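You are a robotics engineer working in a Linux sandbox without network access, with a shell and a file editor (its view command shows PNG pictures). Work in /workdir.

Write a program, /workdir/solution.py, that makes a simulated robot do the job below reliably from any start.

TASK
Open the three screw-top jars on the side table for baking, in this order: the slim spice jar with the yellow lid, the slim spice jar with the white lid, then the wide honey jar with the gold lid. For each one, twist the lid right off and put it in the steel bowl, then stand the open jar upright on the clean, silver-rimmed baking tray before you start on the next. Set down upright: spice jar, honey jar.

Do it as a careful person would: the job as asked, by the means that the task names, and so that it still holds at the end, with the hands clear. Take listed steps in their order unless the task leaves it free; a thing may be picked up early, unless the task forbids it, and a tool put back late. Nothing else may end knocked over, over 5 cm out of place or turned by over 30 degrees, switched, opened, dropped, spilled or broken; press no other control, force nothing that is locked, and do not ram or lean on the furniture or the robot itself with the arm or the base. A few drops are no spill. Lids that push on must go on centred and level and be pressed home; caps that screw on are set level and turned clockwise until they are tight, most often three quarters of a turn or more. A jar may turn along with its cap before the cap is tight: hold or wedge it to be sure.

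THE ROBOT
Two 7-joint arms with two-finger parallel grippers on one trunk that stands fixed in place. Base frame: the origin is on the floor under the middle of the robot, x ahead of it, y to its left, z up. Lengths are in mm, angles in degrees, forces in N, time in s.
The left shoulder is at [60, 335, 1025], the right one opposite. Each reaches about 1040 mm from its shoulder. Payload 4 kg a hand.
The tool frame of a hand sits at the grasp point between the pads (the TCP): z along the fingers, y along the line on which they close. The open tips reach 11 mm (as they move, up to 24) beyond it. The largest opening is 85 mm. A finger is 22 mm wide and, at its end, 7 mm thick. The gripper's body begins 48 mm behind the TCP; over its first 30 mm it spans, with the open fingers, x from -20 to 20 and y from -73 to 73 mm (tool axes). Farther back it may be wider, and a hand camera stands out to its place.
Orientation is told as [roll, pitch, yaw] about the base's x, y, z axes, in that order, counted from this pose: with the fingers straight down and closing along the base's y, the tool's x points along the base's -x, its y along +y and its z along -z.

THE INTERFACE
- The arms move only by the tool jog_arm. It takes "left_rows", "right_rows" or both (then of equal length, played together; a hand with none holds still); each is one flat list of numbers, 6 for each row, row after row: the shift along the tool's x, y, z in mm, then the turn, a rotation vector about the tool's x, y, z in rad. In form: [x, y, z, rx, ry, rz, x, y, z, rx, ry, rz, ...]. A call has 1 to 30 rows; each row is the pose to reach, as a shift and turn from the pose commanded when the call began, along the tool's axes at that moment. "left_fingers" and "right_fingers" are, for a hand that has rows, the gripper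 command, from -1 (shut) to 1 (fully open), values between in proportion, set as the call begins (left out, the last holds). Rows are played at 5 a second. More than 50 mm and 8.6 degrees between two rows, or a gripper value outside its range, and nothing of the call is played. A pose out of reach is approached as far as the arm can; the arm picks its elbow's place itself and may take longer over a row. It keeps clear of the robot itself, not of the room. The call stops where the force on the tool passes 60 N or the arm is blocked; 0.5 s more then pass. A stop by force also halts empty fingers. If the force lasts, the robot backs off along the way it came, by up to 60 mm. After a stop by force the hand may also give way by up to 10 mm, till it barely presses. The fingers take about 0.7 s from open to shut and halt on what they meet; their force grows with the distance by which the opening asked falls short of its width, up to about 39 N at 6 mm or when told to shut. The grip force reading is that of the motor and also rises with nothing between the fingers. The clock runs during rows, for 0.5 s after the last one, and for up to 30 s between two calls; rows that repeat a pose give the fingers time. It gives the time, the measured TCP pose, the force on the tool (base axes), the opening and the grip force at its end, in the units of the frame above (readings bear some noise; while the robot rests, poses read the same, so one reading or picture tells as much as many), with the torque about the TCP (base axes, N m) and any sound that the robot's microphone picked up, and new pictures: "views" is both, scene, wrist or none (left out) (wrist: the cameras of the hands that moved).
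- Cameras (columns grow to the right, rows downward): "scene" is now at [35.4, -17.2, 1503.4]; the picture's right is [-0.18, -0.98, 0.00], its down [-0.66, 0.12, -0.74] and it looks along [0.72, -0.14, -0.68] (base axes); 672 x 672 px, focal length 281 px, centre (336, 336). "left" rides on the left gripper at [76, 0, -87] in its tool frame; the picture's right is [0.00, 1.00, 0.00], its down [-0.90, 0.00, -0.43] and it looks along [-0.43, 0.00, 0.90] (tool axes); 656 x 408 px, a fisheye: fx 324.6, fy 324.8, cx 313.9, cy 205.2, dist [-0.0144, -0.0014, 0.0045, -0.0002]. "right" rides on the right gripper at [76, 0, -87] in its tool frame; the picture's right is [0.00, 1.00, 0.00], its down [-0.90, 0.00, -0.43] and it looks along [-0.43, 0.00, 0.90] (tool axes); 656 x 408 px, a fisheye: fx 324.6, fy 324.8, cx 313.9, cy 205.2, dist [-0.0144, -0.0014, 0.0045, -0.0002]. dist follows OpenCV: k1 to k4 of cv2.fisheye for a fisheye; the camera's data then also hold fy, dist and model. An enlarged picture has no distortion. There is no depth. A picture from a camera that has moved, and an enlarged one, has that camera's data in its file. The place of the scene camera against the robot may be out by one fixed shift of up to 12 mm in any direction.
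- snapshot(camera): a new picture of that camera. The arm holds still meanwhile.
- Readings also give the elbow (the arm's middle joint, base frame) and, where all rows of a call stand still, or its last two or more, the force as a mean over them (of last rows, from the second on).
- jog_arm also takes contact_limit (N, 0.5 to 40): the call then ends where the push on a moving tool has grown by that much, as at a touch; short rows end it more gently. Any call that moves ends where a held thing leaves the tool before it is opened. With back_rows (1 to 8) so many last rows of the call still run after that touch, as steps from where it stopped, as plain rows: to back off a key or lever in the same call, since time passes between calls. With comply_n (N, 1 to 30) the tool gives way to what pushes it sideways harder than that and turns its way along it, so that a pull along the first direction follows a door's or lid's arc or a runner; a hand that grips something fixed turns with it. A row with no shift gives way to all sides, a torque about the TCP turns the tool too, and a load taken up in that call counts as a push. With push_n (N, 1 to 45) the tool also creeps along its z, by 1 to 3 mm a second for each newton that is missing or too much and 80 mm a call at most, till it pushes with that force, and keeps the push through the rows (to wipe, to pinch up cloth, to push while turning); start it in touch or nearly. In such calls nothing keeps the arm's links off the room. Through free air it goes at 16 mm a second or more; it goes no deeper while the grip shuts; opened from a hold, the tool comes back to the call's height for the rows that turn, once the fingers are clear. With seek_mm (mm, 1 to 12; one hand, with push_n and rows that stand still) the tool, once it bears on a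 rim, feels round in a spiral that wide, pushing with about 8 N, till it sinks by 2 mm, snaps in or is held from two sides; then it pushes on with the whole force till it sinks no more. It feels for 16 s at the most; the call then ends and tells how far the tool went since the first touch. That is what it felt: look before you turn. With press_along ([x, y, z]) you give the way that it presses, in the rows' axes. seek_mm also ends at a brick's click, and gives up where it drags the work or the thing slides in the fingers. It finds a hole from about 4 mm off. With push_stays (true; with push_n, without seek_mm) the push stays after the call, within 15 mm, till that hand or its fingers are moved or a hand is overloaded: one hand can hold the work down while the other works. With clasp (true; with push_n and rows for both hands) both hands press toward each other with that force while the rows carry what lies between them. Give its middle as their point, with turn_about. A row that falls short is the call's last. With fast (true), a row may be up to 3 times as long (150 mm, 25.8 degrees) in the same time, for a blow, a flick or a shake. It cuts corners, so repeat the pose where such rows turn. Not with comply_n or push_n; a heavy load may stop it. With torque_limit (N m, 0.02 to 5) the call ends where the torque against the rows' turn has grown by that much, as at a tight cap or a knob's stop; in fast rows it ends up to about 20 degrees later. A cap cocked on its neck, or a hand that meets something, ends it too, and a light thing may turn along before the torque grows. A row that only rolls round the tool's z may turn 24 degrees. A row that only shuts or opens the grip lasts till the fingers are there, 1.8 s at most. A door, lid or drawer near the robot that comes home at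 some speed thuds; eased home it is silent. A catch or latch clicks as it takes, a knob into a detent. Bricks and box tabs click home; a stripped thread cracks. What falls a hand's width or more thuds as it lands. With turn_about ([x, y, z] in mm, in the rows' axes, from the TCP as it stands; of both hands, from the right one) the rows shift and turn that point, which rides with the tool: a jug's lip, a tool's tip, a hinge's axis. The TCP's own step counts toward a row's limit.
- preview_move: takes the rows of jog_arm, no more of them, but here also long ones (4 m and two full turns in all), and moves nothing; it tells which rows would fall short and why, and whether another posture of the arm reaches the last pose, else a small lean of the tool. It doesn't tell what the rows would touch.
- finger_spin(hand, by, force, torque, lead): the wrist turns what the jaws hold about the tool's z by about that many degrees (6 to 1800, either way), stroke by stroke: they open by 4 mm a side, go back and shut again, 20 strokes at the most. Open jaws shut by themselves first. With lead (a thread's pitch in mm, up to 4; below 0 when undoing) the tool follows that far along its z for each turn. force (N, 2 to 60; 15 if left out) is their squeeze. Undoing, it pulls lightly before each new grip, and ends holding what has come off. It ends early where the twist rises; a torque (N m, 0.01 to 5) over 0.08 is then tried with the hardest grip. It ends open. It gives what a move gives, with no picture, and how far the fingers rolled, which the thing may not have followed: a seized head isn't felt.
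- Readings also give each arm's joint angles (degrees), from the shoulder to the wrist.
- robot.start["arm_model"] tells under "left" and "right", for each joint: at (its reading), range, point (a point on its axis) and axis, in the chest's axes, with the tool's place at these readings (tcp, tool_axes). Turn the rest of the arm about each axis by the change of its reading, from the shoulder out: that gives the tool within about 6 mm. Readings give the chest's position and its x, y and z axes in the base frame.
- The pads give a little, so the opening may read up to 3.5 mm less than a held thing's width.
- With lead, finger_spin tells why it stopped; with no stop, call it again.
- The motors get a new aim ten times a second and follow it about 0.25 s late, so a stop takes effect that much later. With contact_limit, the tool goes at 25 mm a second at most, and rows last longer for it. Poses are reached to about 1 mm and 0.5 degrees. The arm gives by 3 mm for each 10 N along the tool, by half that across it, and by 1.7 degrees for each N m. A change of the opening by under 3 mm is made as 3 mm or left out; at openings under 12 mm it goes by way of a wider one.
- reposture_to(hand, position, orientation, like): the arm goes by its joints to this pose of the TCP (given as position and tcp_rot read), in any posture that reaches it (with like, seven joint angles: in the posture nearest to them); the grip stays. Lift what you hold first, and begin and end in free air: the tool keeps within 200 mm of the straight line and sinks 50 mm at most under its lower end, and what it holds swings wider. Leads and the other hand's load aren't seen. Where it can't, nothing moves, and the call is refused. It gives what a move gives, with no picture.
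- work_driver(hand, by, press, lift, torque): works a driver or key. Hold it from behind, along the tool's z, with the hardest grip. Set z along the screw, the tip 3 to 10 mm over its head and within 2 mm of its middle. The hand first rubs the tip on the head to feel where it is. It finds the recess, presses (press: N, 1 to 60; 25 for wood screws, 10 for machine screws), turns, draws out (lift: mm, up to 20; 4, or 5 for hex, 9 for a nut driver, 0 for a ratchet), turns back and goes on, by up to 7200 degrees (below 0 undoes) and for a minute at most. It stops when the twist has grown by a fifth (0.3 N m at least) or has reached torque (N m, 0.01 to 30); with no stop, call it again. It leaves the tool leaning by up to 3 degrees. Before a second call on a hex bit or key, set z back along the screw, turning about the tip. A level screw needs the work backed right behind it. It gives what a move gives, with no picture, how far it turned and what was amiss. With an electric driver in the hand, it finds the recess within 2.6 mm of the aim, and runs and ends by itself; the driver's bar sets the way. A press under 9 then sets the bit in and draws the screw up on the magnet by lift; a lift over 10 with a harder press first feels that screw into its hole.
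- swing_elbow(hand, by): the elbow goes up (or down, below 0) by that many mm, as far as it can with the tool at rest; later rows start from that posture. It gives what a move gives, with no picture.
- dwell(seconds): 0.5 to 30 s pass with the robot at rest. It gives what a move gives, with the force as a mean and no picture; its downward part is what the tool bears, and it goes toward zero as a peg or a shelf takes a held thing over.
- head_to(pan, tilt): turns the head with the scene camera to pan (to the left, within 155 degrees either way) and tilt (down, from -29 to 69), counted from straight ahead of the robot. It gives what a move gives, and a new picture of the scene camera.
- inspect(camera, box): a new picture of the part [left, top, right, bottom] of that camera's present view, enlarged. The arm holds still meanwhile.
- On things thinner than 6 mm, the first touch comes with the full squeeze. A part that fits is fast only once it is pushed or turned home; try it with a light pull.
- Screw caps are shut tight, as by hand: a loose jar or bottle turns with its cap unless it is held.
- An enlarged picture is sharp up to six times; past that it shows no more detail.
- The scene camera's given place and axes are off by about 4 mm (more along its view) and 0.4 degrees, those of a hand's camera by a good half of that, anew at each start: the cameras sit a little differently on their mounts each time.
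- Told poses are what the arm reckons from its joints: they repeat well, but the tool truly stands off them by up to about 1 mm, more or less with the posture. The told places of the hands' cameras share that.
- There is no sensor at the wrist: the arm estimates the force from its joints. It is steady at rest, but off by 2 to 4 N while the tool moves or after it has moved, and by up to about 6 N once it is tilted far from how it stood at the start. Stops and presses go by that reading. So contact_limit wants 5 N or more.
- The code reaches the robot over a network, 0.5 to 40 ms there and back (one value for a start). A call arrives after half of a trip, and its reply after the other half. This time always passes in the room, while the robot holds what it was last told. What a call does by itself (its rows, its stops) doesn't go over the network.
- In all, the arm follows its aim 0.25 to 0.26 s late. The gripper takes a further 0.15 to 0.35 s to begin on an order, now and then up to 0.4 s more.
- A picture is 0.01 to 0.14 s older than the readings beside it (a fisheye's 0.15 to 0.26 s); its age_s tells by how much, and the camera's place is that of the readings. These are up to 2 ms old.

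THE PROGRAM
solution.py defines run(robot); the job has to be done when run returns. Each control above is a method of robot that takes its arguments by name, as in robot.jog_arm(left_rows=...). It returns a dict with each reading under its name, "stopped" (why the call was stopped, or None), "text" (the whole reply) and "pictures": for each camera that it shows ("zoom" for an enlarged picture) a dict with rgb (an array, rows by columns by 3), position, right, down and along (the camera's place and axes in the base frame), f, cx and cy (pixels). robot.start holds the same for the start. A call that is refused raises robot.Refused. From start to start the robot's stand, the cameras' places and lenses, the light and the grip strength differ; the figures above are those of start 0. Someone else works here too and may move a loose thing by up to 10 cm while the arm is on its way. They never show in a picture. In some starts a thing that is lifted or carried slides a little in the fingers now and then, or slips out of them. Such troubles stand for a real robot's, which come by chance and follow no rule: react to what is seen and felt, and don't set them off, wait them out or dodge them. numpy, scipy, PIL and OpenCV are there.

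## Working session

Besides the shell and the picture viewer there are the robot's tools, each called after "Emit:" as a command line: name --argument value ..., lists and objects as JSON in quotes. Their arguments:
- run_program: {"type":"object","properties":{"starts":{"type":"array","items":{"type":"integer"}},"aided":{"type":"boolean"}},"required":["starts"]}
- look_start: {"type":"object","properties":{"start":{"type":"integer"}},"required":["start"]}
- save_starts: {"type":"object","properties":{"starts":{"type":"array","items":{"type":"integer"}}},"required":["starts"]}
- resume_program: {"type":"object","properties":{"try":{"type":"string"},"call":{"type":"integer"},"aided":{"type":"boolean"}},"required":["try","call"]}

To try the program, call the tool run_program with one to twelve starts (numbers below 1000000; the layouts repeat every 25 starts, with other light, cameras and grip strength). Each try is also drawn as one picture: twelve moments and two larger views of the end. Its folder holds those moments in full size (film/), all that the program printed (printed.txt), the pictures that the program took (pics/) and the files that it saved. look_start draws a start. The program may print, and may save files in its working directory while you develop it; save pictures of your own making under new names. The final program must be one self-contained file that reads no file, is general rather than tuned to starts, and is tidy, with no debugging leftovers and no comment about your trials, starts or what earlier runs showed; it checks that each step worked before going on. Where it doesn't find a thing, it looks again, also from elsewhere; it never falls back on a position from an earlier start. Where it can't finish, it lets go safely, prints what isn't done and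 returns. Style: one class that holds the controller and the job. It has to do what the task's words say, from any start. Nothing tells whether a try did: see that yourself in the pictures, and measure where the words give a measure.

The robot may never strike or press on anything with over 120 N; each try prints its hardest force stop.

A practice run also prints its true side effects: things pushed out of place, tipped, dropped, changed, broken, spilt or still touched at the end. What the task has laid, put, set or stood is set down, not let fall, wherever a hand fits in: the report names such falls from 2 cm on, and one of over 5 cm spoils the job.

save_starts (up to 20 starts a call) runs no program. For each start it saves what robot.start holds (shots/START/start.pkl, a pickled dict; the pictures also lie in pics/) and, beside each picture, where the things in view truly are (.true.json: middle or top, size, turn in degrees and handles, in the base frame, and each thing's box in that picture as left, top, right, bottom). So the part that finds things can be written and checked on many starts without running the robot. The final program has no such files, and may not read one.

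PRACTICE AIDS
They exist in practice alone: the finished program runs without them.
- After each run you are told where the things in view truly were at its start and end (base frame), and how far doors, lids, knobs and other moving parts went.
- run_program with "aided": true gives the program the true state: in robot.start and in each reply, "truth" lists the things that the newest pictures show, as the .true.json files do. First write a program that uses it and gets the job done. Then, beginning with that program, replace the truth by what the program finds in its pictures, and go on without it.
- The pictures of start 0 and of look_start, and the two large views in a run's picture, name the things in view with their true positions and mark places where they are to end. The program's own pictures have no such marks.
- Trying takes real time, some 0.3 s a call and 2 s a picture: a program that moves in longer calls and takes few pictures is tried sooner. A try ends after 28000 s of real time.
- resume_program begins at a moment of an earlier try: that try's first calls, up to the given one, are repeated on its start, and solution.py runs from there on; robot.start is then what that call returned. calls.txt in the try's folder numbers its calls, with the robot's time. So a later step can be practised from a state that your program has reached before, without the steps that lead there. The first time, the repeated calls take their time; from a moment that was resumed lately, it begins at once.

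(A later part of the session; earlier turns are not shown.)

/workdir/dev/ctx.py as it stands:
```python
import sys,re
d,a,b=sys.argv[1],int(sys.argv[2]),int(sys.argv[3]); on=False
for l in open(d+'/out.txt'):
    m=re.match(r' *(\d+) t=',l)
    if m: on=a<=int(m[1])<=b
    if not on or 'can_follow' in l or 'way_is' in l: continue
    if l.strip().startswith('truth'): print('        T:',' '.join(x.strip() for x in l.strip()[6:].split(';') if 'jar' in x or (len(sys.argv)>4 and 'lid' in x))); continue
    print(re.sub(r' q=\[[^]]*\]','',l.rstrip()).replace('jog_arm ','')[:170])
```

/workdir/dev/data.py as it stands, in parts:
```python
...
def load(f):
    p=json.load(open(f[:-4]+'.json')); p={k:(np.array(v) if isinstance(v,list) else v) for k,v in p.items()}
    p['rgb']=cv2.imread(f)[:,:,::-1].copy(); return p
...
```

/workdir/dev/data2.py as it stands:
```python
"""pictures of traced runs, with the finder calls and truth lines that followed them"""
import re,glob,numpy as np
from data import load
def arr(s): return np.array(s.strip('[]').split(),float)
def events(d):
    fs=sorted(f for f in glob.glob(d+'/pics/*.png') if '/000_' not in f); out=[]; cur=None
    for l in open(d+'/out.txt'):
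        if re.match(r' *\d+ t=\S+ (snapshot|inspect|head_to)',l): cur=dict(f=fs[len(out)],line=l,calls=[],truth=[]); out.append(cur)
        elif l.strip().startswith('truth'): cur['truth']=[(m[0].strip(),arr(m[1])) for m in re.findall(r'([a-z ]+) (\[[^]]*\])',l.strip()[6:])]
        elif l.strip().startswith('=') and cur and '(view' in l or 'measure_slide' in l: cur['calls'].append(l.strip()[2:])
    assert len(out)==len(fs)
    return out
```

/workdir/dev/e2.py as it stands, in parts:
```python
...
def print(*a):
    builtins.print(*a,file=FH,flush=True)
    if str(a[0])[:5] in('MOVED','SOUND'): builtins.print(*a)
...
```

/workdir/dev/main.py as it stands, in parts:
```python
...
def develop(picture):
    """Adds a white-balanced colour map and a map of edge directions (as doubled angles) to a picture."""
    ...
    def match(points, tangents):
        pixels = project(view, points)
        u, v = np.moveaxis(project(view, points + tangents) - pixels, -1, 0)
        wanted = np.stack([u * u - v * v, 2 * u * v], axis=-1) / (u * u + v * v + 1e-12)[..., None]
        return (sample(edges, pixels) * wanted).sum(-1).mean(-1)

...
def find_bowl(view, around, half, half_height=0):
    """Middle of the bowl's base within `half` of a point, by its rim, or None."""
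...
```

```bash
cd /workdir; python3 dev/ctx.py runs/020_start46 24 34; echo ...; python3 dev/ctx.py runs/020_start46 72 88 | cut -c1-200; grep -E '^ *(7[0-9]|8[0-7]) t=.*right p' runs/020_start46/out.txt | sed 's/ r=.* q=/ q=/' | cut -c1-120
```

```text
 24 t=45.2 right p=[443.4, -58.7, 855.0] r=[0.3, 77.8, -167.5] F=[-1.3, -3.7, -3.9] w=67.3
 25 t=46.5 right p=[531.7, -39.7, 885.9] r=[0.4, 77.8, -167.5] F=[-0.1, -4.9, -3.4] w=67.3
 26 t=49.2 right p=[680.2, -340.8, 898.6] r=[-0.7, 78.3, -150.5] F=[0.2, -5.3, -4.8] w=67.3
>> survey()
 27 t=49.2 inspect scene
        T: spice jar [620.  50. 740.] 0 spice jar [542. -37. 740.] 0 honey jar [ 620. -210.  738.] 0
     = find_bowl(view, [622.  223.3 691.1], 150) -> [622.  223.2 691.1] 0.4s
     = find_tray(view, [898.   -9.5 691.1], 140) -> [898.  -10.5   0. ] 0.4s
     = find_jar(view, yellow, True, [624.   51.9 691.1], 150) -> [621.9  43.1 691.1] 0.2s
     = find_jar(view, white, True, [541.7 -37.3 691.1], 150) -> [542.7 -43.8 691.1] 0.3s
     = find_jar(view, honey, True, [ 626.1 -215.8  691.1], 150) -> [ 622.1 -218.1  691.1] 0.5s
JOB
>> grasp(yellow)
     = choose_path(right, arr(16, 5, 4), [30 24 18 12  6  0  6 12 18 24 30 36 42 48 54 60], grip the spice jar with the yellow lid, opening=67.0, ignore=yellow) -> arr(5,
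>> close_in_on(yellow)
 28 t=54.4 right p=[603.9, 39.3, 892.1] r=[0.0, 78.0, -168.0] F=[1.5, -4.3, -4.8] w=67.3
 29 t=56.5 right p=[513.6, 21.7, 851.9] r=[0.0, 78.0, -168.1] F=[2.3, -5.0, -4.5] w=67.3
 30 t=56.5 snapshot right
        T: spice jar [620.  50. 740.] 0 spice jar [542. -37. 740.] 0 honey jar [ 620. -210.  738.] 0
     = find_jar(view, yellow, True, [622.1  43.3 692.3], 60, in_depth=True) -> [628.   49.7 684.5] 0.3s
     = find_jar(view, white, True, [621.4 -87.2 684.5], 130, in_depth=True) -> None 0.2s
     = find_jar(view, honey, True, [ 621.6 -217.9  684.5], 130, in_depth=True) -> [ 624.2 -217.1  686.7] 0.6s
 31 t=59.2 right p=[539.9, 29.7, 732.3] r=[2.5, 78.0, -165.7] F=[1.1, -5.8, -6.4] w=67.3
 32 t=59.2 snapshot right
        T: spice jar [620.  50. 740.] 0 spice jar [ 587. -124.  712.] 90 honey jar [ 620. -210.  738.] 0
     = find_jar(view, yellow, True, [628.   49.7 684.5], 40, in_depth=True) -> [629.4  51.7 691.7] 0.7s
     = find_jar(view, white, True, [621.4 -87.2 691.7], 130, in_depth=True) -> None 0.1s
     = find_jar(view, honey, True, [ 624.2 -217.1  691.7], 130, in_depth=True) -> None 0.1s
 33 t=61.3 right p=[565.8, 38.9, 737.6] r=[-2.5, 78.1, -170.6] F=[1.0, -5.5, -3.0] w=67.3
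 34 t=62.9 right p=[623.8, 51.3, 735.8] r=[-0.6, 77.6, -168.2] F=[1.7, -5.0, -4.9] w=67.3
...
 72 t=123.5 snapshot right
        T: spice jar [620.  48. 740.] 0 spice jar [ 577. -148.  712.] 90 honey jar [ 620. -210.  738.] 0
 73 t=125.0 right p=[620.8, 47.3, 765.9] r=[-0.2, 78.1, -168.3] F=[0.9, -3.4, -5.1] w=41.2
 74 t=125.0 snapshot right
        T: spice jar [620.  48. 772.] 0 spice jar [ 577. -148.  712.] 90 honey jar [ 620. -210.  738.] 0
     = measure_slide(yellow, view, [619.9  48.3 689.4], view, [619.8  48.3 720.9]) -> 0.0 0.0s
 75 t=125.0 inspect scene
        T: spice jar [620.  48. 772.] 0 spice jar [ 577. -148.  712.] 90 honey jar [ 620. -210.  738.] 0
     = find_tray(view, [898.   -9.5 689.4], 140) -> [898.  -11.5  -0.2] 0.3s
     = choose_path(right, arr(3000, 3, 4), arr(3000,), put the spice jar with the yellow lid on the tray, opening=63.0, ignore=yellow, load=21.5) -> [[620.8  47.3 765.9  
 76 t=127.6 right p=[720.7, 66.0, 766.0] r=[-0.2, 77.7, -168.1] F=[1.6, -3.3, -4.8] w=41.2
 77 t=127.6 snapshot right
        T: spice jar [720.  66. 772.] 0 spice jar [ 577. -148.  712.] 90 honey jar [ 620. -210.  738.] 0
     = measure_slide(yellow, view, [619.9  48.3 689.4], view, [719.4  66.9 721. ]) -> -1.0 0.0s
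 78 t=129.4 right p=[838.8, 88.9, 767.1] r=[0.1, 78.3, -168.0] F=[0.2, -4.5, -6.1] w=41.2
 79 t=129.4 snapshot right
        T: spice jar [838.  89. 773.] 0 spice jar [ 577. -148.  712.] 90 honey jar [ 620. -210.  738.] 0
     = measure_slide(yellow, view, [619.9  48.3 689.4], view, [837.9  89.8 722.1]) -> 0.0 0.0s
 80 t=129.4 inspect scene
        T: spice jar [838.  90. 773.] 0 spice jar [ 577. -148.  712.] 90 honey jar [ 620. -210.  738.] 0
     = find_tray(view, [898.  -11.5 689.4], 140) -> [898.5 -11.5  -0.2] 0.3s
>> stand_down(yellow)
 81 t=131.0 dwell
 82 t=133.6 right p=[838.8, 89.4, 737.7] r=[0.2, 78.3, -167.9] F=[-0.8, -4.2, -2.4] w=41.2 STOP stopped in row 10 (right hand): the force on the tool changed by as much a
     = carry(yellow, 32, fn) -> True 1.6s
>> withdraw(yellow)
 83 t=134.9 right p=[838.8, 89.4, 737.7] r=[0.2, 78.3, -167.8] F=[-0.6, -3.9, -2.6] w=67.6
 84 t=136.4 right p=[769.9, 74.8, 757.7] r=[0.3, 78.3, -167.8] F=[-0.4, -4.6, -5.4] w=67.6
 85 t=137.7 right p=[740.5, 68.4, 858.4] r=[0.2, 78.3, -167.8] F=[1.8, -5.1, -2.6] w=67.6
 86 t=140.4 right p=[679.9, -340.4, 899.2] r=[0.1, 77.8, -150.1] F=[0.9, -5.9, -5.4] w=67.6
>> survey()
 87 t=140.4 inspect scene
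        T: spice jar [838.  90. 744.] 0 spice jar [ 577. -148.  712.] 90 honey jar [ 620. -210.  738.] 0
     = find_bowl(view, [618.  230.2 689.4], 150) -> [622.2 223.1 689.4] 0.3s
     = find_tray(view, [898.5 -11.5 689.4], 140) -> [897.5 -10.5  -0.2] 0.4s
     = find_jar(view, yellow, False, [837.9  89.8 693.4], 150) -> [841.9  82.4 693.4] 0.3s
     = find_jar(view, white, True, [621.4 -87.2 689.4], 150) -> [ 524.6 -143.   689.4] 0.5s
     = find_jar(view, honey, True, [ 624.2 -217.1  689.4], 150) -> [ 622.6 -218.   689.4] 0.8s
>> grasp(white)
     = choose_path(right, arr(16, 5, 4), [30 24 18 12  6  0  6 12 18 24 30 36 42 48 54 60], grip the spice jar with the white lid, opening=67.0, ignore=white) -> arr(5, 4
>> close_in_on(white)
 88 t=146.5 right p=[504.2, -138.5, 889.9] r=[-1.6, 78.2, 166.8] F=[-0.2, -4.3, -2.4] w=67.6
 73 t=125.0 jog_arm right p=[620.8, 47.3, 765.9] q=[61, 74, 15, 106, -42, -68, -10]
 76 t=127.6 jog_arm right p=[720.7, 66.0, 766.0] q=[53, 76, 18, 89, -37, -56, -5]
 78 t=129.4 jog_arm right p=[838.8, 88.9, 767.1] q=[46, 83, 20, 63, -40, -39, 5]
 82 t=133.6 jog_arm right p=[838.8, 89.4, 737.7] q=[45, 86, 20, 60, -41, -40, 5] STOP stopped in row 10 (right hand): th
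 83 t=134.9 jog_arm right p=[838.8, 89.4, 737.7] q=[45, 86, 20, 60, -41, -40, 5]
 84 t=136.4 jog_arm right p=[769.9, 74.8, 757.7] q=[50, 80, 18, 79, -37, -50, -2]
 85 t=137.7 jog_arm right p=[740.5, 68.4, 858.4] q=[53, 66, 19, 92, -36, -49, -1]
 86 t=140.4 jog_arm right p=[679.9, -340.4, 899.2] q=[1, 60, 37, 118, 48, -96, -26]
```

View /workdir/runs/020_start46/film.png

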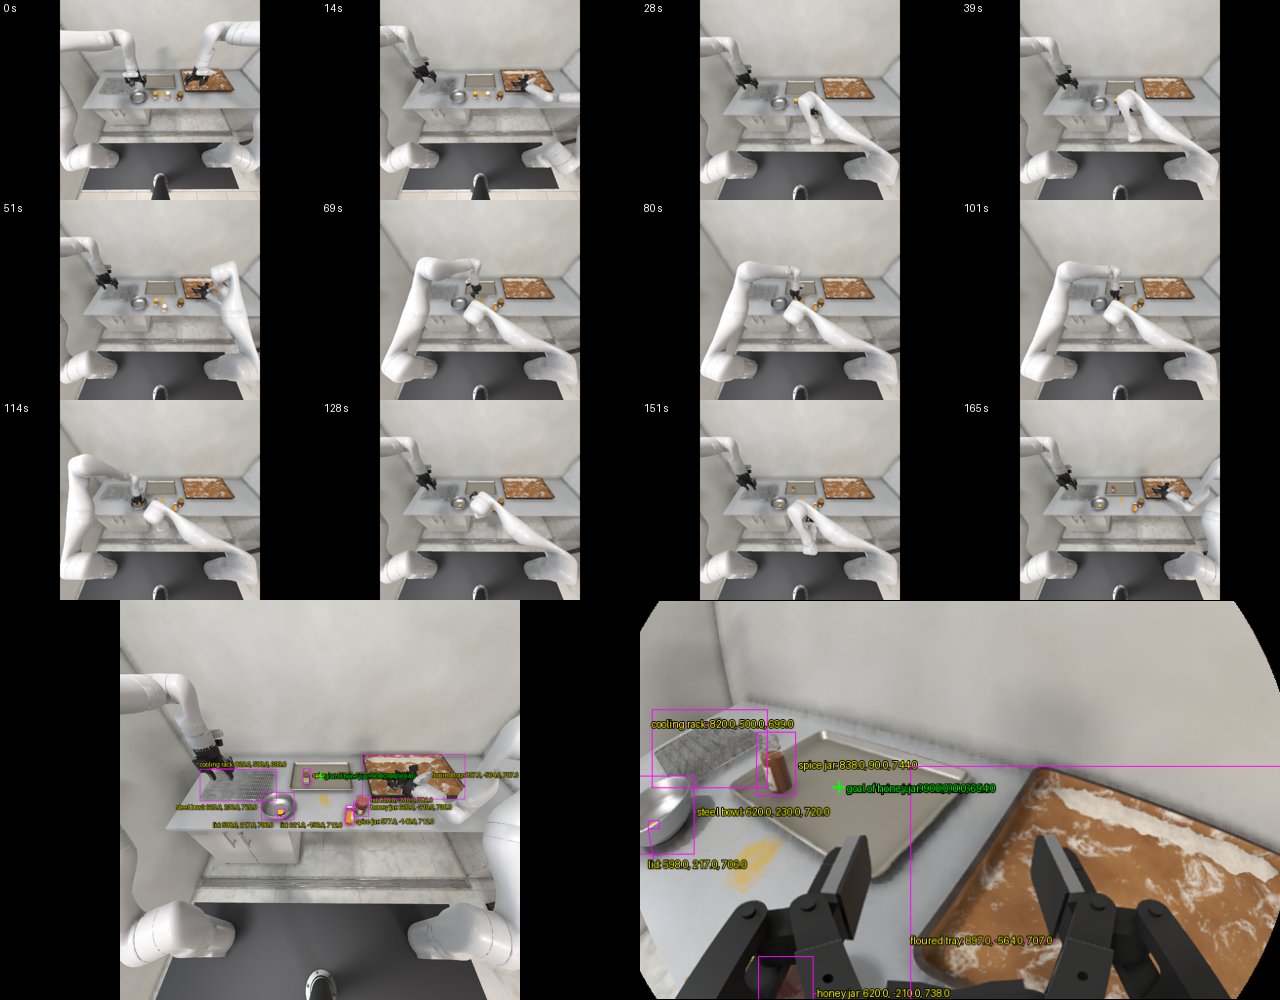

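```bash
cd /workdir/dev; cat > t16.py <<'E'
from data2 import *
from main import *
import collections,sys
np.set_printoptions(precision=1,suppress=True,linewidth=200)
S=collections.defaultdict(list); B=collections.defaultdict(list)
for d in sorted(sum((glob.glob(f'/workdir/runs/{p}_*') for p in ('014','016','018','019')),[])):
    for e in events(d):
        cs=[c for c in e['calls'] if c.startswith('find_jar') and 'in_depth' in c]
        if not cs: continue
        m=re.match(r'find_jar\(view, (\w+), \w+, (\[[^]]*\]), (\d+)',cs[0]); at=arr(m[2])
        for c in cs[1:]:
            r=c.split('-> ')[1]; S[m[1],m[3],c.split(', ')[1]].append(not r.startswith('None') and abs(arr(r.split(']')[0]+']')[2]-690)<10)
        if m[3] in('60','40') and e['truth'] and '018' in d or '016' in d and m[3] in('60','40'):
            T=[p for n,p in e['truth'] if n=='steel bowl']
            T0=[p for n,p in events(d)[1]['truth'] if n=='steel bowl'][0]
            r=find_bowl(develop(load(e['f'])),np.r_[T0[:2],at[2]],110); B[m[1],m[3]].append(None if r is None else tuple((r-T0)[:2].round().astype(int).tolist()))
for k in S: print(k,sum(S[k]),len(S[k]))
for k in B: print(k,B[k])
E
python3 t16.py
```

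```text
('yellow', '60', 'white') 38 39
('yellow', '60', 'honey') 32 39
('yellow', '40', 'white') 38 39
('yellow', '40', 'honey') 0 39
('white', '60', 'honey') 28 40
('white', '40', 'honey') 39 40
('yellow', '60') [(0, -6), (-8, -7), (-10, -13), (-6, -10), (1, -2), (0, -6), (-5, -7), (-15, -24), (-10, -14), (1, -1), (-3, -9), (-5, -4), (-2, -7)]
('yellow', '40') [(15, 13), (4, 11), (14, 18), (18, 20), (10, 12), (14, 11), (15, 17), (15, 15), (14, 18), (12, 14), (8, 4), (4, 7), (16, 16)]
('white', '60') [(4, -2), (-1, 3), (1, 5), (2, 2), (2, -2), (2, -5), (1, -2), (5, -1), (-3, -7), (-1, -8), (2, 2), (3, 2), (3, -6), (2, 7), (0, -7)]
('white', '40') [(102, 111), (3, 13), (128, 124), (123, 105), None, None, (-2, -8), None, (89, 98), (120, 75), (131, 103), (134, 111), (129, 88), (5, 21), (124, 84)]
('honey', '60') [None, None, None, None, None, None, None, None, None, None, None, None, None]
('honey', '40') [None, None, None, None, None, None, None, None, None, None, None, None, None]
```

```bash
cd /workdir; wc dev/main.py; sed -n 1,330p dev/main.py
```

```text
  954  5902 49586 dev/main.py
"""Opens three screw-top jars, puts their lids in the steel bowl and stands the jars on the clean tray.

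The right hand holds each jar from the side while the left twists its lid off from above. Things are found by
laying their known shapes and colours over the camera pictures; heights are confirmed by touch.
"""
from collections import namedtuple
from itertools import product

import cv2
import numpy as np
from scipy.spatial.transform import Rotation

# Sizes are in mm, heights counted from what a thing stands on. Colours are ranges of log(red / green),
# log(green / blue) and log(green), counted from the picture's own grey.
Jar = namedtuple("Jar", "name radius height fill lid_radius lid_top lid_rings lid_colour fill_colour bowl_place tray_place")
JARS = (
    Jar("spice jar with the yellow lid", 21.5, 100, 75, 19.5, 103, (),
        lid_colour=((0.09, 0.26), (0.58, 1.6), (-0.3, 0.5)), fill_colour=((0.22, 0.45), (0.12, 0.38), (-0.9, -0.35)),
        bowl_place=(-21.5, -12, 180), tray_place=(-60, 100)),
    Jar("spice jar with the white lid", 21.5, 100, 75, 19.5, 103, (),
        lid_colour=((-0.02, 0.06), (0.04, 0.13), (0.1, 0.6)), fill_colour=((0.25, 0.42), (0.5, 1.1), (-0.65, -0.1)),
        bowl_place=(21.5, -12, 180), tray_place=(-60, 5)),
    Jar("honey jar", 35.0, 96, 63, 30.0, 99, (17, 24, 28),
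        lid_colour=((0.12, 0.23), (0.5, 0.76), (-1.2, 0.2)), fill_colour=((0.2, 0.75), (0.0, 0.15), (-1.5, -0.55)),
        bowl_place=(0, 32, 90), tray_place=(-56, -100)),
)
LID_UNDERSIDE = 85
BOWL_RADIUS, BOWL_HEIGHT, BOWL_FLOOR = 83.3, 61, 7
TRAY_HALF, TRAY_RIM, TRAY_FLOOR = np.array([132.0, 191.0]), 18, 4
TRAY_COLOUR = ((0.0, 0.07), (0.02, 0.12), (-0.4, 0.05))

SHOULDER = {"left": np.array([60.0, 335.0, 1025.0]), "right": np.array([60.0, -335.0, 1025.0])}
WRIST_BEHIND_TCP, WRIST_RANGE = 309, (255, 722)
BLOCK_BEHIND_TCP = 114   # level distance to the block under the right hand, which would rest on the tray's rim
TWIST_RANGE = 680        # level distance from the left shoulder within which that hand works well from above
GRIP_HEIGHT, GRIP_TILT, GRIP_YAW = 44, 12, 12
APPROACH = ((20, 200), (110, 160), (90, 50), (65, GRIP_HEIGHT), (6, GRIP_HEIGHT))  # (before the jar, height)
HALF_STROKE, THREAD_RISE = 50, 1.1  # half the turn of one stroke, and how far a lid rises in a stroke
LIFT_ON_TABLE, LIFT_OVER_RIM = 18, 32  # so low that a jar that slides down stands with the pads still on its wall
LID_TRAVEL_HEIGHT = 175
TOUCH = 6                # N
MAX_SLIDE = 6            # a jar that has sunk further in the fingers is put down and taken anew
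ATTEMPTS = 5

UP = np.array([0.0, 0.0, 1.0])
FINGERS_DOWN = np.diag([-1.0, 1.0, -1.0])


# ---------------------------------------------------------------------------------------------------- geometry

def heading(yaw):
    """Level unit vectors at the given angles."""
    yaw = np.radians(yaw)
    return np.stack([np.cos(yaw), np.sin(yaw), 0 * yaw], axis=-1)


def distance(a, b):
    """Level distance between points."""
    return np.linalg.norm(np.asarray(a)[..., :2] - np.asarray(b)[..., :2], axis=-1)


def turned(points, yaw):
    """Points (n, 3) turned about the vertical by each of the angles (...): (..., n, 3)."""
    yaw = np.asarray(yaw, float)[..., None]
    return points[:, :1] * heading(yaw) + points[:, 1:2] * heading(yaw + 90) + points[:, 2:] * UP


def grid(centre, half, step):
    """All points of a regular grid that reaches `half` to either side of `centre`."""
    axes = [c + s * np.arange(-(h // s), h // s + 1) for c, h, s in np.broadcast(centre, half, step)]
    return np.stack(np.meshgrid(*axes, indexing="ij"), axis=-1).reshape(-1, len(axes))


def tool_axes(roll_pitch_yaw):
    return Rotation.from_euler("xyz", roll_pitch_yaw, degrees=True).as_matrix() @ FINGERS_DOWN


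def hand_angles(hand, yaw):
    """Working orientations: the left points down, the right points along `yaw`; at 0 the camera is ahead or on top."""
    return [0, 0, 180 + yaw] if hand == "left" else [0, 90 - GRIP_TILT, 180 + yaw]


def tip_length(opening):
    """How far the fingertips reach beyond the TCP; they swing forward as they close."""
    return np.sqrt(57.15 ** 2 - (opening / 2 - 4.9) ** 2) - 32


def hand_spheres(opening):
    """Spheres (x, y, z, radius) in the tool frame that cover a gripper, its camera and its wrist."""
    fingers = [(0, side * (opening / 2 + out), z, radius) for side in (-1, 1)
               for out, z, radius in ((2, 12, 10), (5, -8, 12), (15, -35, 16))]
    body = [(0, 0, -z, radius) for z, radius in ((85, 38), (125, 42), (170, 46), (220, 46), (270, 50), (320, 55))]
    return np.array(fingers + body + [(76, 0, -105, 28), (55, 0, -150, 30), (-32, 0, -105, 28)], float)


# ------------------------------------------------------------------------------------------------------ vision

def develop(picture):
    """Adds a white-balanced colour map and a map of edge directions (as doubled angles) to a picture."""
    logs = np.log(cv2.GaussianBlur(picture["rgb"].astype(np.float32), (0, 0), 0.8) + 12)
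    colour = np.dstack([logs[..., 0] - logs[..., 1], logs[..., 1] - logs[..., 2], logs[..., 1]])
    grey = np.median(colour[logs[..., 1] >= np.percentile(logs[..., 1], 90) - 0.9], axis=0)
    dx, dy = cv2.Scharr(logs, -1, 1, 0) / 32, cv2.Scharr(logs, -1, 0, 1) / 32
    xx, yy, xy = (dx * dx).sum(2), (dy * dy).sum(2), (dx * dy).sum(2)
    edges = np.dstack([yy - xx, -2 * xy]) / (xx + yy + 0.001 + 4 * np.median(xx + yy))[..., None]
    return dict(picture, position=np.array(picture["position"], float), colour=colour - grey, edges=edges)


def project(view, points):
    """Array coordinates (column, row) of base-frame points in a picture."""
    local = (points - view["position"]) @ np.column_stack([view["right"], view["down"], view["along"]])
    x, y, z = np.moveaxis(local, -1, 0)
    if view.get("model") == "fisheye":
        off_axis = np.hypot(x, y) + 1e-9
        angle = np.arctan2(off_axis, z)
        scale = angle * np.polyval([*view["dist"][::-1], 1], angle ** 2) / off_axis
    else:
        scale = 1 / np.maximum(z, 1)
    return np.stack([view["cx"] - 0.5 + view["f"] * x * scale,
                     view["cy"] - 0.5 + view.get("fy", view["f"]) * y * scale], axis=-1)


def sample(image, pixels):
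    """Interpolated values of an image, zero outside it."""
    flat = pixels.reshape(-1, 2).astype(np.float32)
    padded = np.pad(flat, ((0, -len(flat) % 1024), (0, 0))).reshape(-1, 1024, 2)
    values = cv2.remap(image, padded, None, cv2.INTER_LINEAR)
    return values.reshape(-1, *image.shape[2:])[:len(flat)].reshape(*pixels.shape[:-1], *image.shape[2:])


def pixels_per_mm(view, point):
    return view["f"] / np.linalg.norm(point - view["position"])


def sight(view, place):
    """Bearing of the camera from a place."""
    towards = view["position"] - place
    return np.degrees(np.arctan2(towards[..., 1], towards[..., 0]))


def colour_match(view, ranges):
    """Map that is 1 where the picture's colour lies in the ranges and fades to 0 outside them."""
    low, high = np.transpose(ranges)
    miss = (np.maximum(low - view["colour"], 0) + np.maximum(view["colour"] - high, 0)) / (0.04, 0.07, 0.12)
    return np.exp(-(miss ** 2).sum(2)).astype(np.float32)


def share(view, match, places, points):
    """Mean of a colour match over the points, for each of the places."""
    return sample(match, project(view, places[:, None] + points)).mean(1)


def edge_matcher(view, near, tolerance):
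    """Function that tells, from -1 to 1, how well edges run along outlines given as points and tangents."""
    edges = cv2.GaussianBlur(view["edges"], (0, 0), max(0.8, tolerance * pixels_per_mm(view, near)))

    def match(points, tangents):
        pixels = project(view, points)
        u, v = np.moveaxis(project(view, points + tangents) - pixels, -1, 0)
        wanted = np.stack([u * u - v * v, 2 * u * v], axis=-1) / (u * u + v * v + 1e-12)[..., None]
        return (sample(edges, pixels) * wanted).sum(-1).mean(-1)

    return match


def in_batches(score, candidates, size=5000):
    """Values of a vectorised score for many candidates."""
    return np.concatenate([score(batch) for batch in np.array_split(candidates, len(candidates) // size + 1)])


def peaks(scores, places, apart, count):
    """Indices of the highest scores whose places lie at least `apart` from each other."""
    scores, chosen = scores.copy(), []
    while len(chosen) < count and np.isfinite(scores.max()):
        chosen.append(scores.argmax())
        scores[distance(places, places[chosen[-1]]) < apart] = -np.inf
    return chosen


def climb(score, start, step, halvings):
    """Local maximum of a vectorised score, by ever finer grids: (place, score). A step of 0 fixes that value."""
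    best, step = np.array(start, float), np.array(step, float)
    stencil = np.array(list(product(*[(0, -1, 1, -2, 2, -3, 3) if s else (0,) for s in step])))
    for _ in range(halvings):
        for _ in range(4):
            scores = score(best + stencil * step)
            move = stencil[scores.argmax()]
            best = best + move * step
            if np.abs(move).max() < 3:
                break
        step = step / 2
    return best, scores.max()


def arc(radius, z, middle=0, span=360, count=48):
    """Points and tangents of a level arc round the z axis."""
    angles = middle + span * ((np.arange(count) + 0.5) / count - 0.5)
    return radius * heading(angles) + z * UP, heading(angles + 90)


def flanks(view, foot, radius, low, high, count):
    """Points and tangents of the two sides of an upright cylinder, as the camera sees them."""
    angle = np.degrees(np.arccos(radius / max(distance(view["position"], foot), radius)))
    sides = radius * heading(sight(view, foot) + np.array([-angle, angle]))
    points = (sides[:, None] + np.linspace(low, high, count)[:, None] * UP).reshape(-1, 3)
    return points, np.broadcast_to(UP, points.shape)


def lid_outline(view, jar, foot):
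    facing = sight(view, foot)
    return [arc(0.955 * jar.lid_radius, jar.lid_top, facing + 180, 170, 24),
            arc(jar.lid_radius, LID_UNDERSIDE, facing, 150, 20),
            flanks(view, foot, 0.985 * jar.lid_radius, LID_UNDERSIDE + 3, jar.lid_top - 3, 6)]


def jar_outline(view, jar, foot, closed):
    body = [flanks(view, foot, jar.radius - 0.4, 10, jar.fill, 10),
            arc(jar.radius - 0.5, 1.5, sight(view, foot), 120, 10)]
    return body + (lid_outline(view, jar, foot) if closed else [arc(jar.lid_radius - 3, jar.height, count=30)])


def fit_outline(view, parts, start, in_depth):
    """Shifts an outline, given as parts of (points, tangents), onto the picture's edges: (place, score).

    With `in_depth` the outline's size in the picture tells its distance; otherwise it keeps its height.
    """
    points, tangents = (np.concatenate(column) for column in zip(*parts))
    axes, step = np.eye(3), np.array([1.5, 1.5, 0.0])
    if in_depth:
        ray = start + points.mean(0) - view["position"]
        along, across = ray / np.linalg.norm(ray), heading(sight(view, start) + 90)
        axes, step[2] = np.array([across, np.cross(along, across), along]), 0.03 * np.linalg.norm(ray)
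    shift = np.zeros(3)
    for tolerance, scale, halvings in ((0.8, 1, 2), (0, 0.25, 3)):
        match = edge_matcher(view, start, tolerance)
        shift, score = climb(lambda at: match((start + at @ axes)[:, None] + points, tangents),
                             shift, scale * step, halvings)
    return start + shift @ axes, score


def lid_likeness(view, jar, feet):
    """How much the picture's colours look like this jar's lid, for a jar standing at each of the feet."""
    match, facing = colour_match(view, jar.lid_colour), sight(view, feet)[:, None]
    top = share(view, match, feet, arc(0.75 * jar.lid_radius, jar.lid_top, count=8)[0])
    wall = share(view, match, feet, jar.lid_radius * heading(facing + (-50, 0, 50)) + (LID_UNDERSIDE + 6) * UP)
    beside = share(view, match, feet, (jar.lid_radius + 6) * heading(facing + (-90, 90)) + jar.lid_top * UP)
    return np.maximum(0.7 * top + 0.3 * wall - 0.4 * beside, 0)


def fill_likeness(view, jar, feet):
    """How much the picture's colours look like this jar's contents, for a jar standing at each of the feet."""
    match, facing = colour_match(view, jar.fill_colour), sight(view, feet)[:, None]
    front = (jar.radius - 2) * heading(facing + np.linspace(-60, 60, 5))
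    band = np.mean([share(view, match, feet, front + (jar.fill - drop) * UP) for drop in (2, 7, 12)], axis=0)
    beside = share(view, match, feet, (jar.radius + 8) * heading(facing + (-90, 90)) + (jar.fill - 7) * UP)
    return np.maximum(band - 0.5 * beside, 0)


def fit_where_alike(view, feet, likeness, outline, least_fit, in_depth=False):
    """Fits an outline at the middle one of the feet and where the colours match best: the best fit, or None."""
    alike = likeness(feet)
    best, best_score = None, 0
    for i in [len(feet) // 2, *peaks(alike, feet, 13, 4)]:
        if alike[i] < max(0.35, 0.6 * alike.max()):
            continue
        place, fit = fit_outline(view, outline(feet[i]), feet[i], in_depth)
        alike_there = likeness(place[None])[0]
        if fit > least_fit and alike_there > 0.25 and fit * np.sqrt(alike_there) > best_score:
            best, best_score = place, fit * np.sqrt(alike_there)
    return best


def find_jar(view, jar, closed, around, half, in_depth=False):
    """Foot of an upright jar within `half` of a point on its support, or None."""
    def likeness(feet):
        fill = fill_likeness(view, jar, feet)
        return np.sqrt(fill * lid_likeness(view, jar, feet)) if closed else fill

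    return fit_where_alike(view, grid(around, (half, half, 0), 4), likeness,
                           lambda foot: jar_outline(view, jar, foot, closed), 0.4 if closed else 0.3, in_depth)


def find_lid(view, jar, around, half):
    """Middle of the underside of a level lid within `half` of a point at that height, or None."""
    rings = [arc(radius, jar.lid_top, count=24) for radius in jar.lid_rings]
    foot = fit_where_alike(view, grid(around - LID_UNDERSIDE * UP, (half, half, 0), 3),
                           lambda feet: lid_likeness(view, jar, feet),
                           lambda at: lid_outline(view, jar, at) + rings, 0.3 if rings else 0.45)
    return None if foot is None else foot + LID_UNDERSIDE * UP


def fit_lid(view, jar, lid):
    """Like find_lid, for a lid whose place is known to a few mm; by its far edge alone, since its top may glare."""
    far_edge = arc(0.955 * jar.lid_radius, jar.lid_top - LID_UNDERSIDE, sight(view, lid) + 180, 200)
    fits = [fit_outline(view, [far_edge], start, in_depth=False) for start in grid(lid, (5, 5, 0), 5)]
    place, fit = max(fits, key=lambda result: result[1])
    return place if fit > 0.5 and distance(place, lid) < 12 else None


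def find_bowl(view, around, half, half_height=0):
    """Middle of the bowl's base within `half` of a point, by its rim, or None."""
    points, tangents = arc(BOWL_RADIUS, BOWL_HEIGHT)
    match = edge_matcher(view, around, 2)
    places = grid(around, (half, half, half_height), (5, 5, 25))
    scores = in_batches(lambda at: match(at[:, None] + points, tangents), places)
    rough = peaks(scores, project(view, places + BOWL_HEIGHT * UP), 7 * pixels_per_mm(view, around), 6)
    fits = [fit_outline(view, [arc(BOWL_RADIUS, BOWL_HEIGHT, count=120)], places[i], in_depth=True) for i in rough]
    fits = [(place, fit) for place, fit in fits if fit > 0.45 and abs(place[2] - around[2]) < max(half_height, 28)]
    if not fits:
        return None
    place, _ = max(fits, key=lambda result: result[1])
    if half_height:
        return place
    ray = place + BOWL_HEIGHT * UP - view["position"]
    return place + ray * (around[2] - place[2]) / ray[2]


def find_tray(view, around, half):
    """Pose (x, y, yaw) of the clean tray within `half` of a point on the table, by its edges and colour, or None."""
    square = np.array([(*p, 1) for end in (-1, 1) for t in np.linspace(-0.85, 0.85, 10) for p in ((end, t), (t, end))])
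    outline = np.concatenate([square * (*TRAY_HALF, TRAY_RIM), square * (*TRAY_HALF - 10, TRAY_FLOOR)])
    tangents = np.tile(np.abs(square) < 1, (2, 1)).astype(float)

    def placed(poses, points):
        return (poses * (1, 1, 0) + around[2] * UP)[:, None] + turned(points, poses[:, 2])

    def score(tolerance):
        match = edge_matcher(view, around, tolerance)
        return lambda poses: match(placed(poses, outline), turned(tangents, poses[:, 2]))
```

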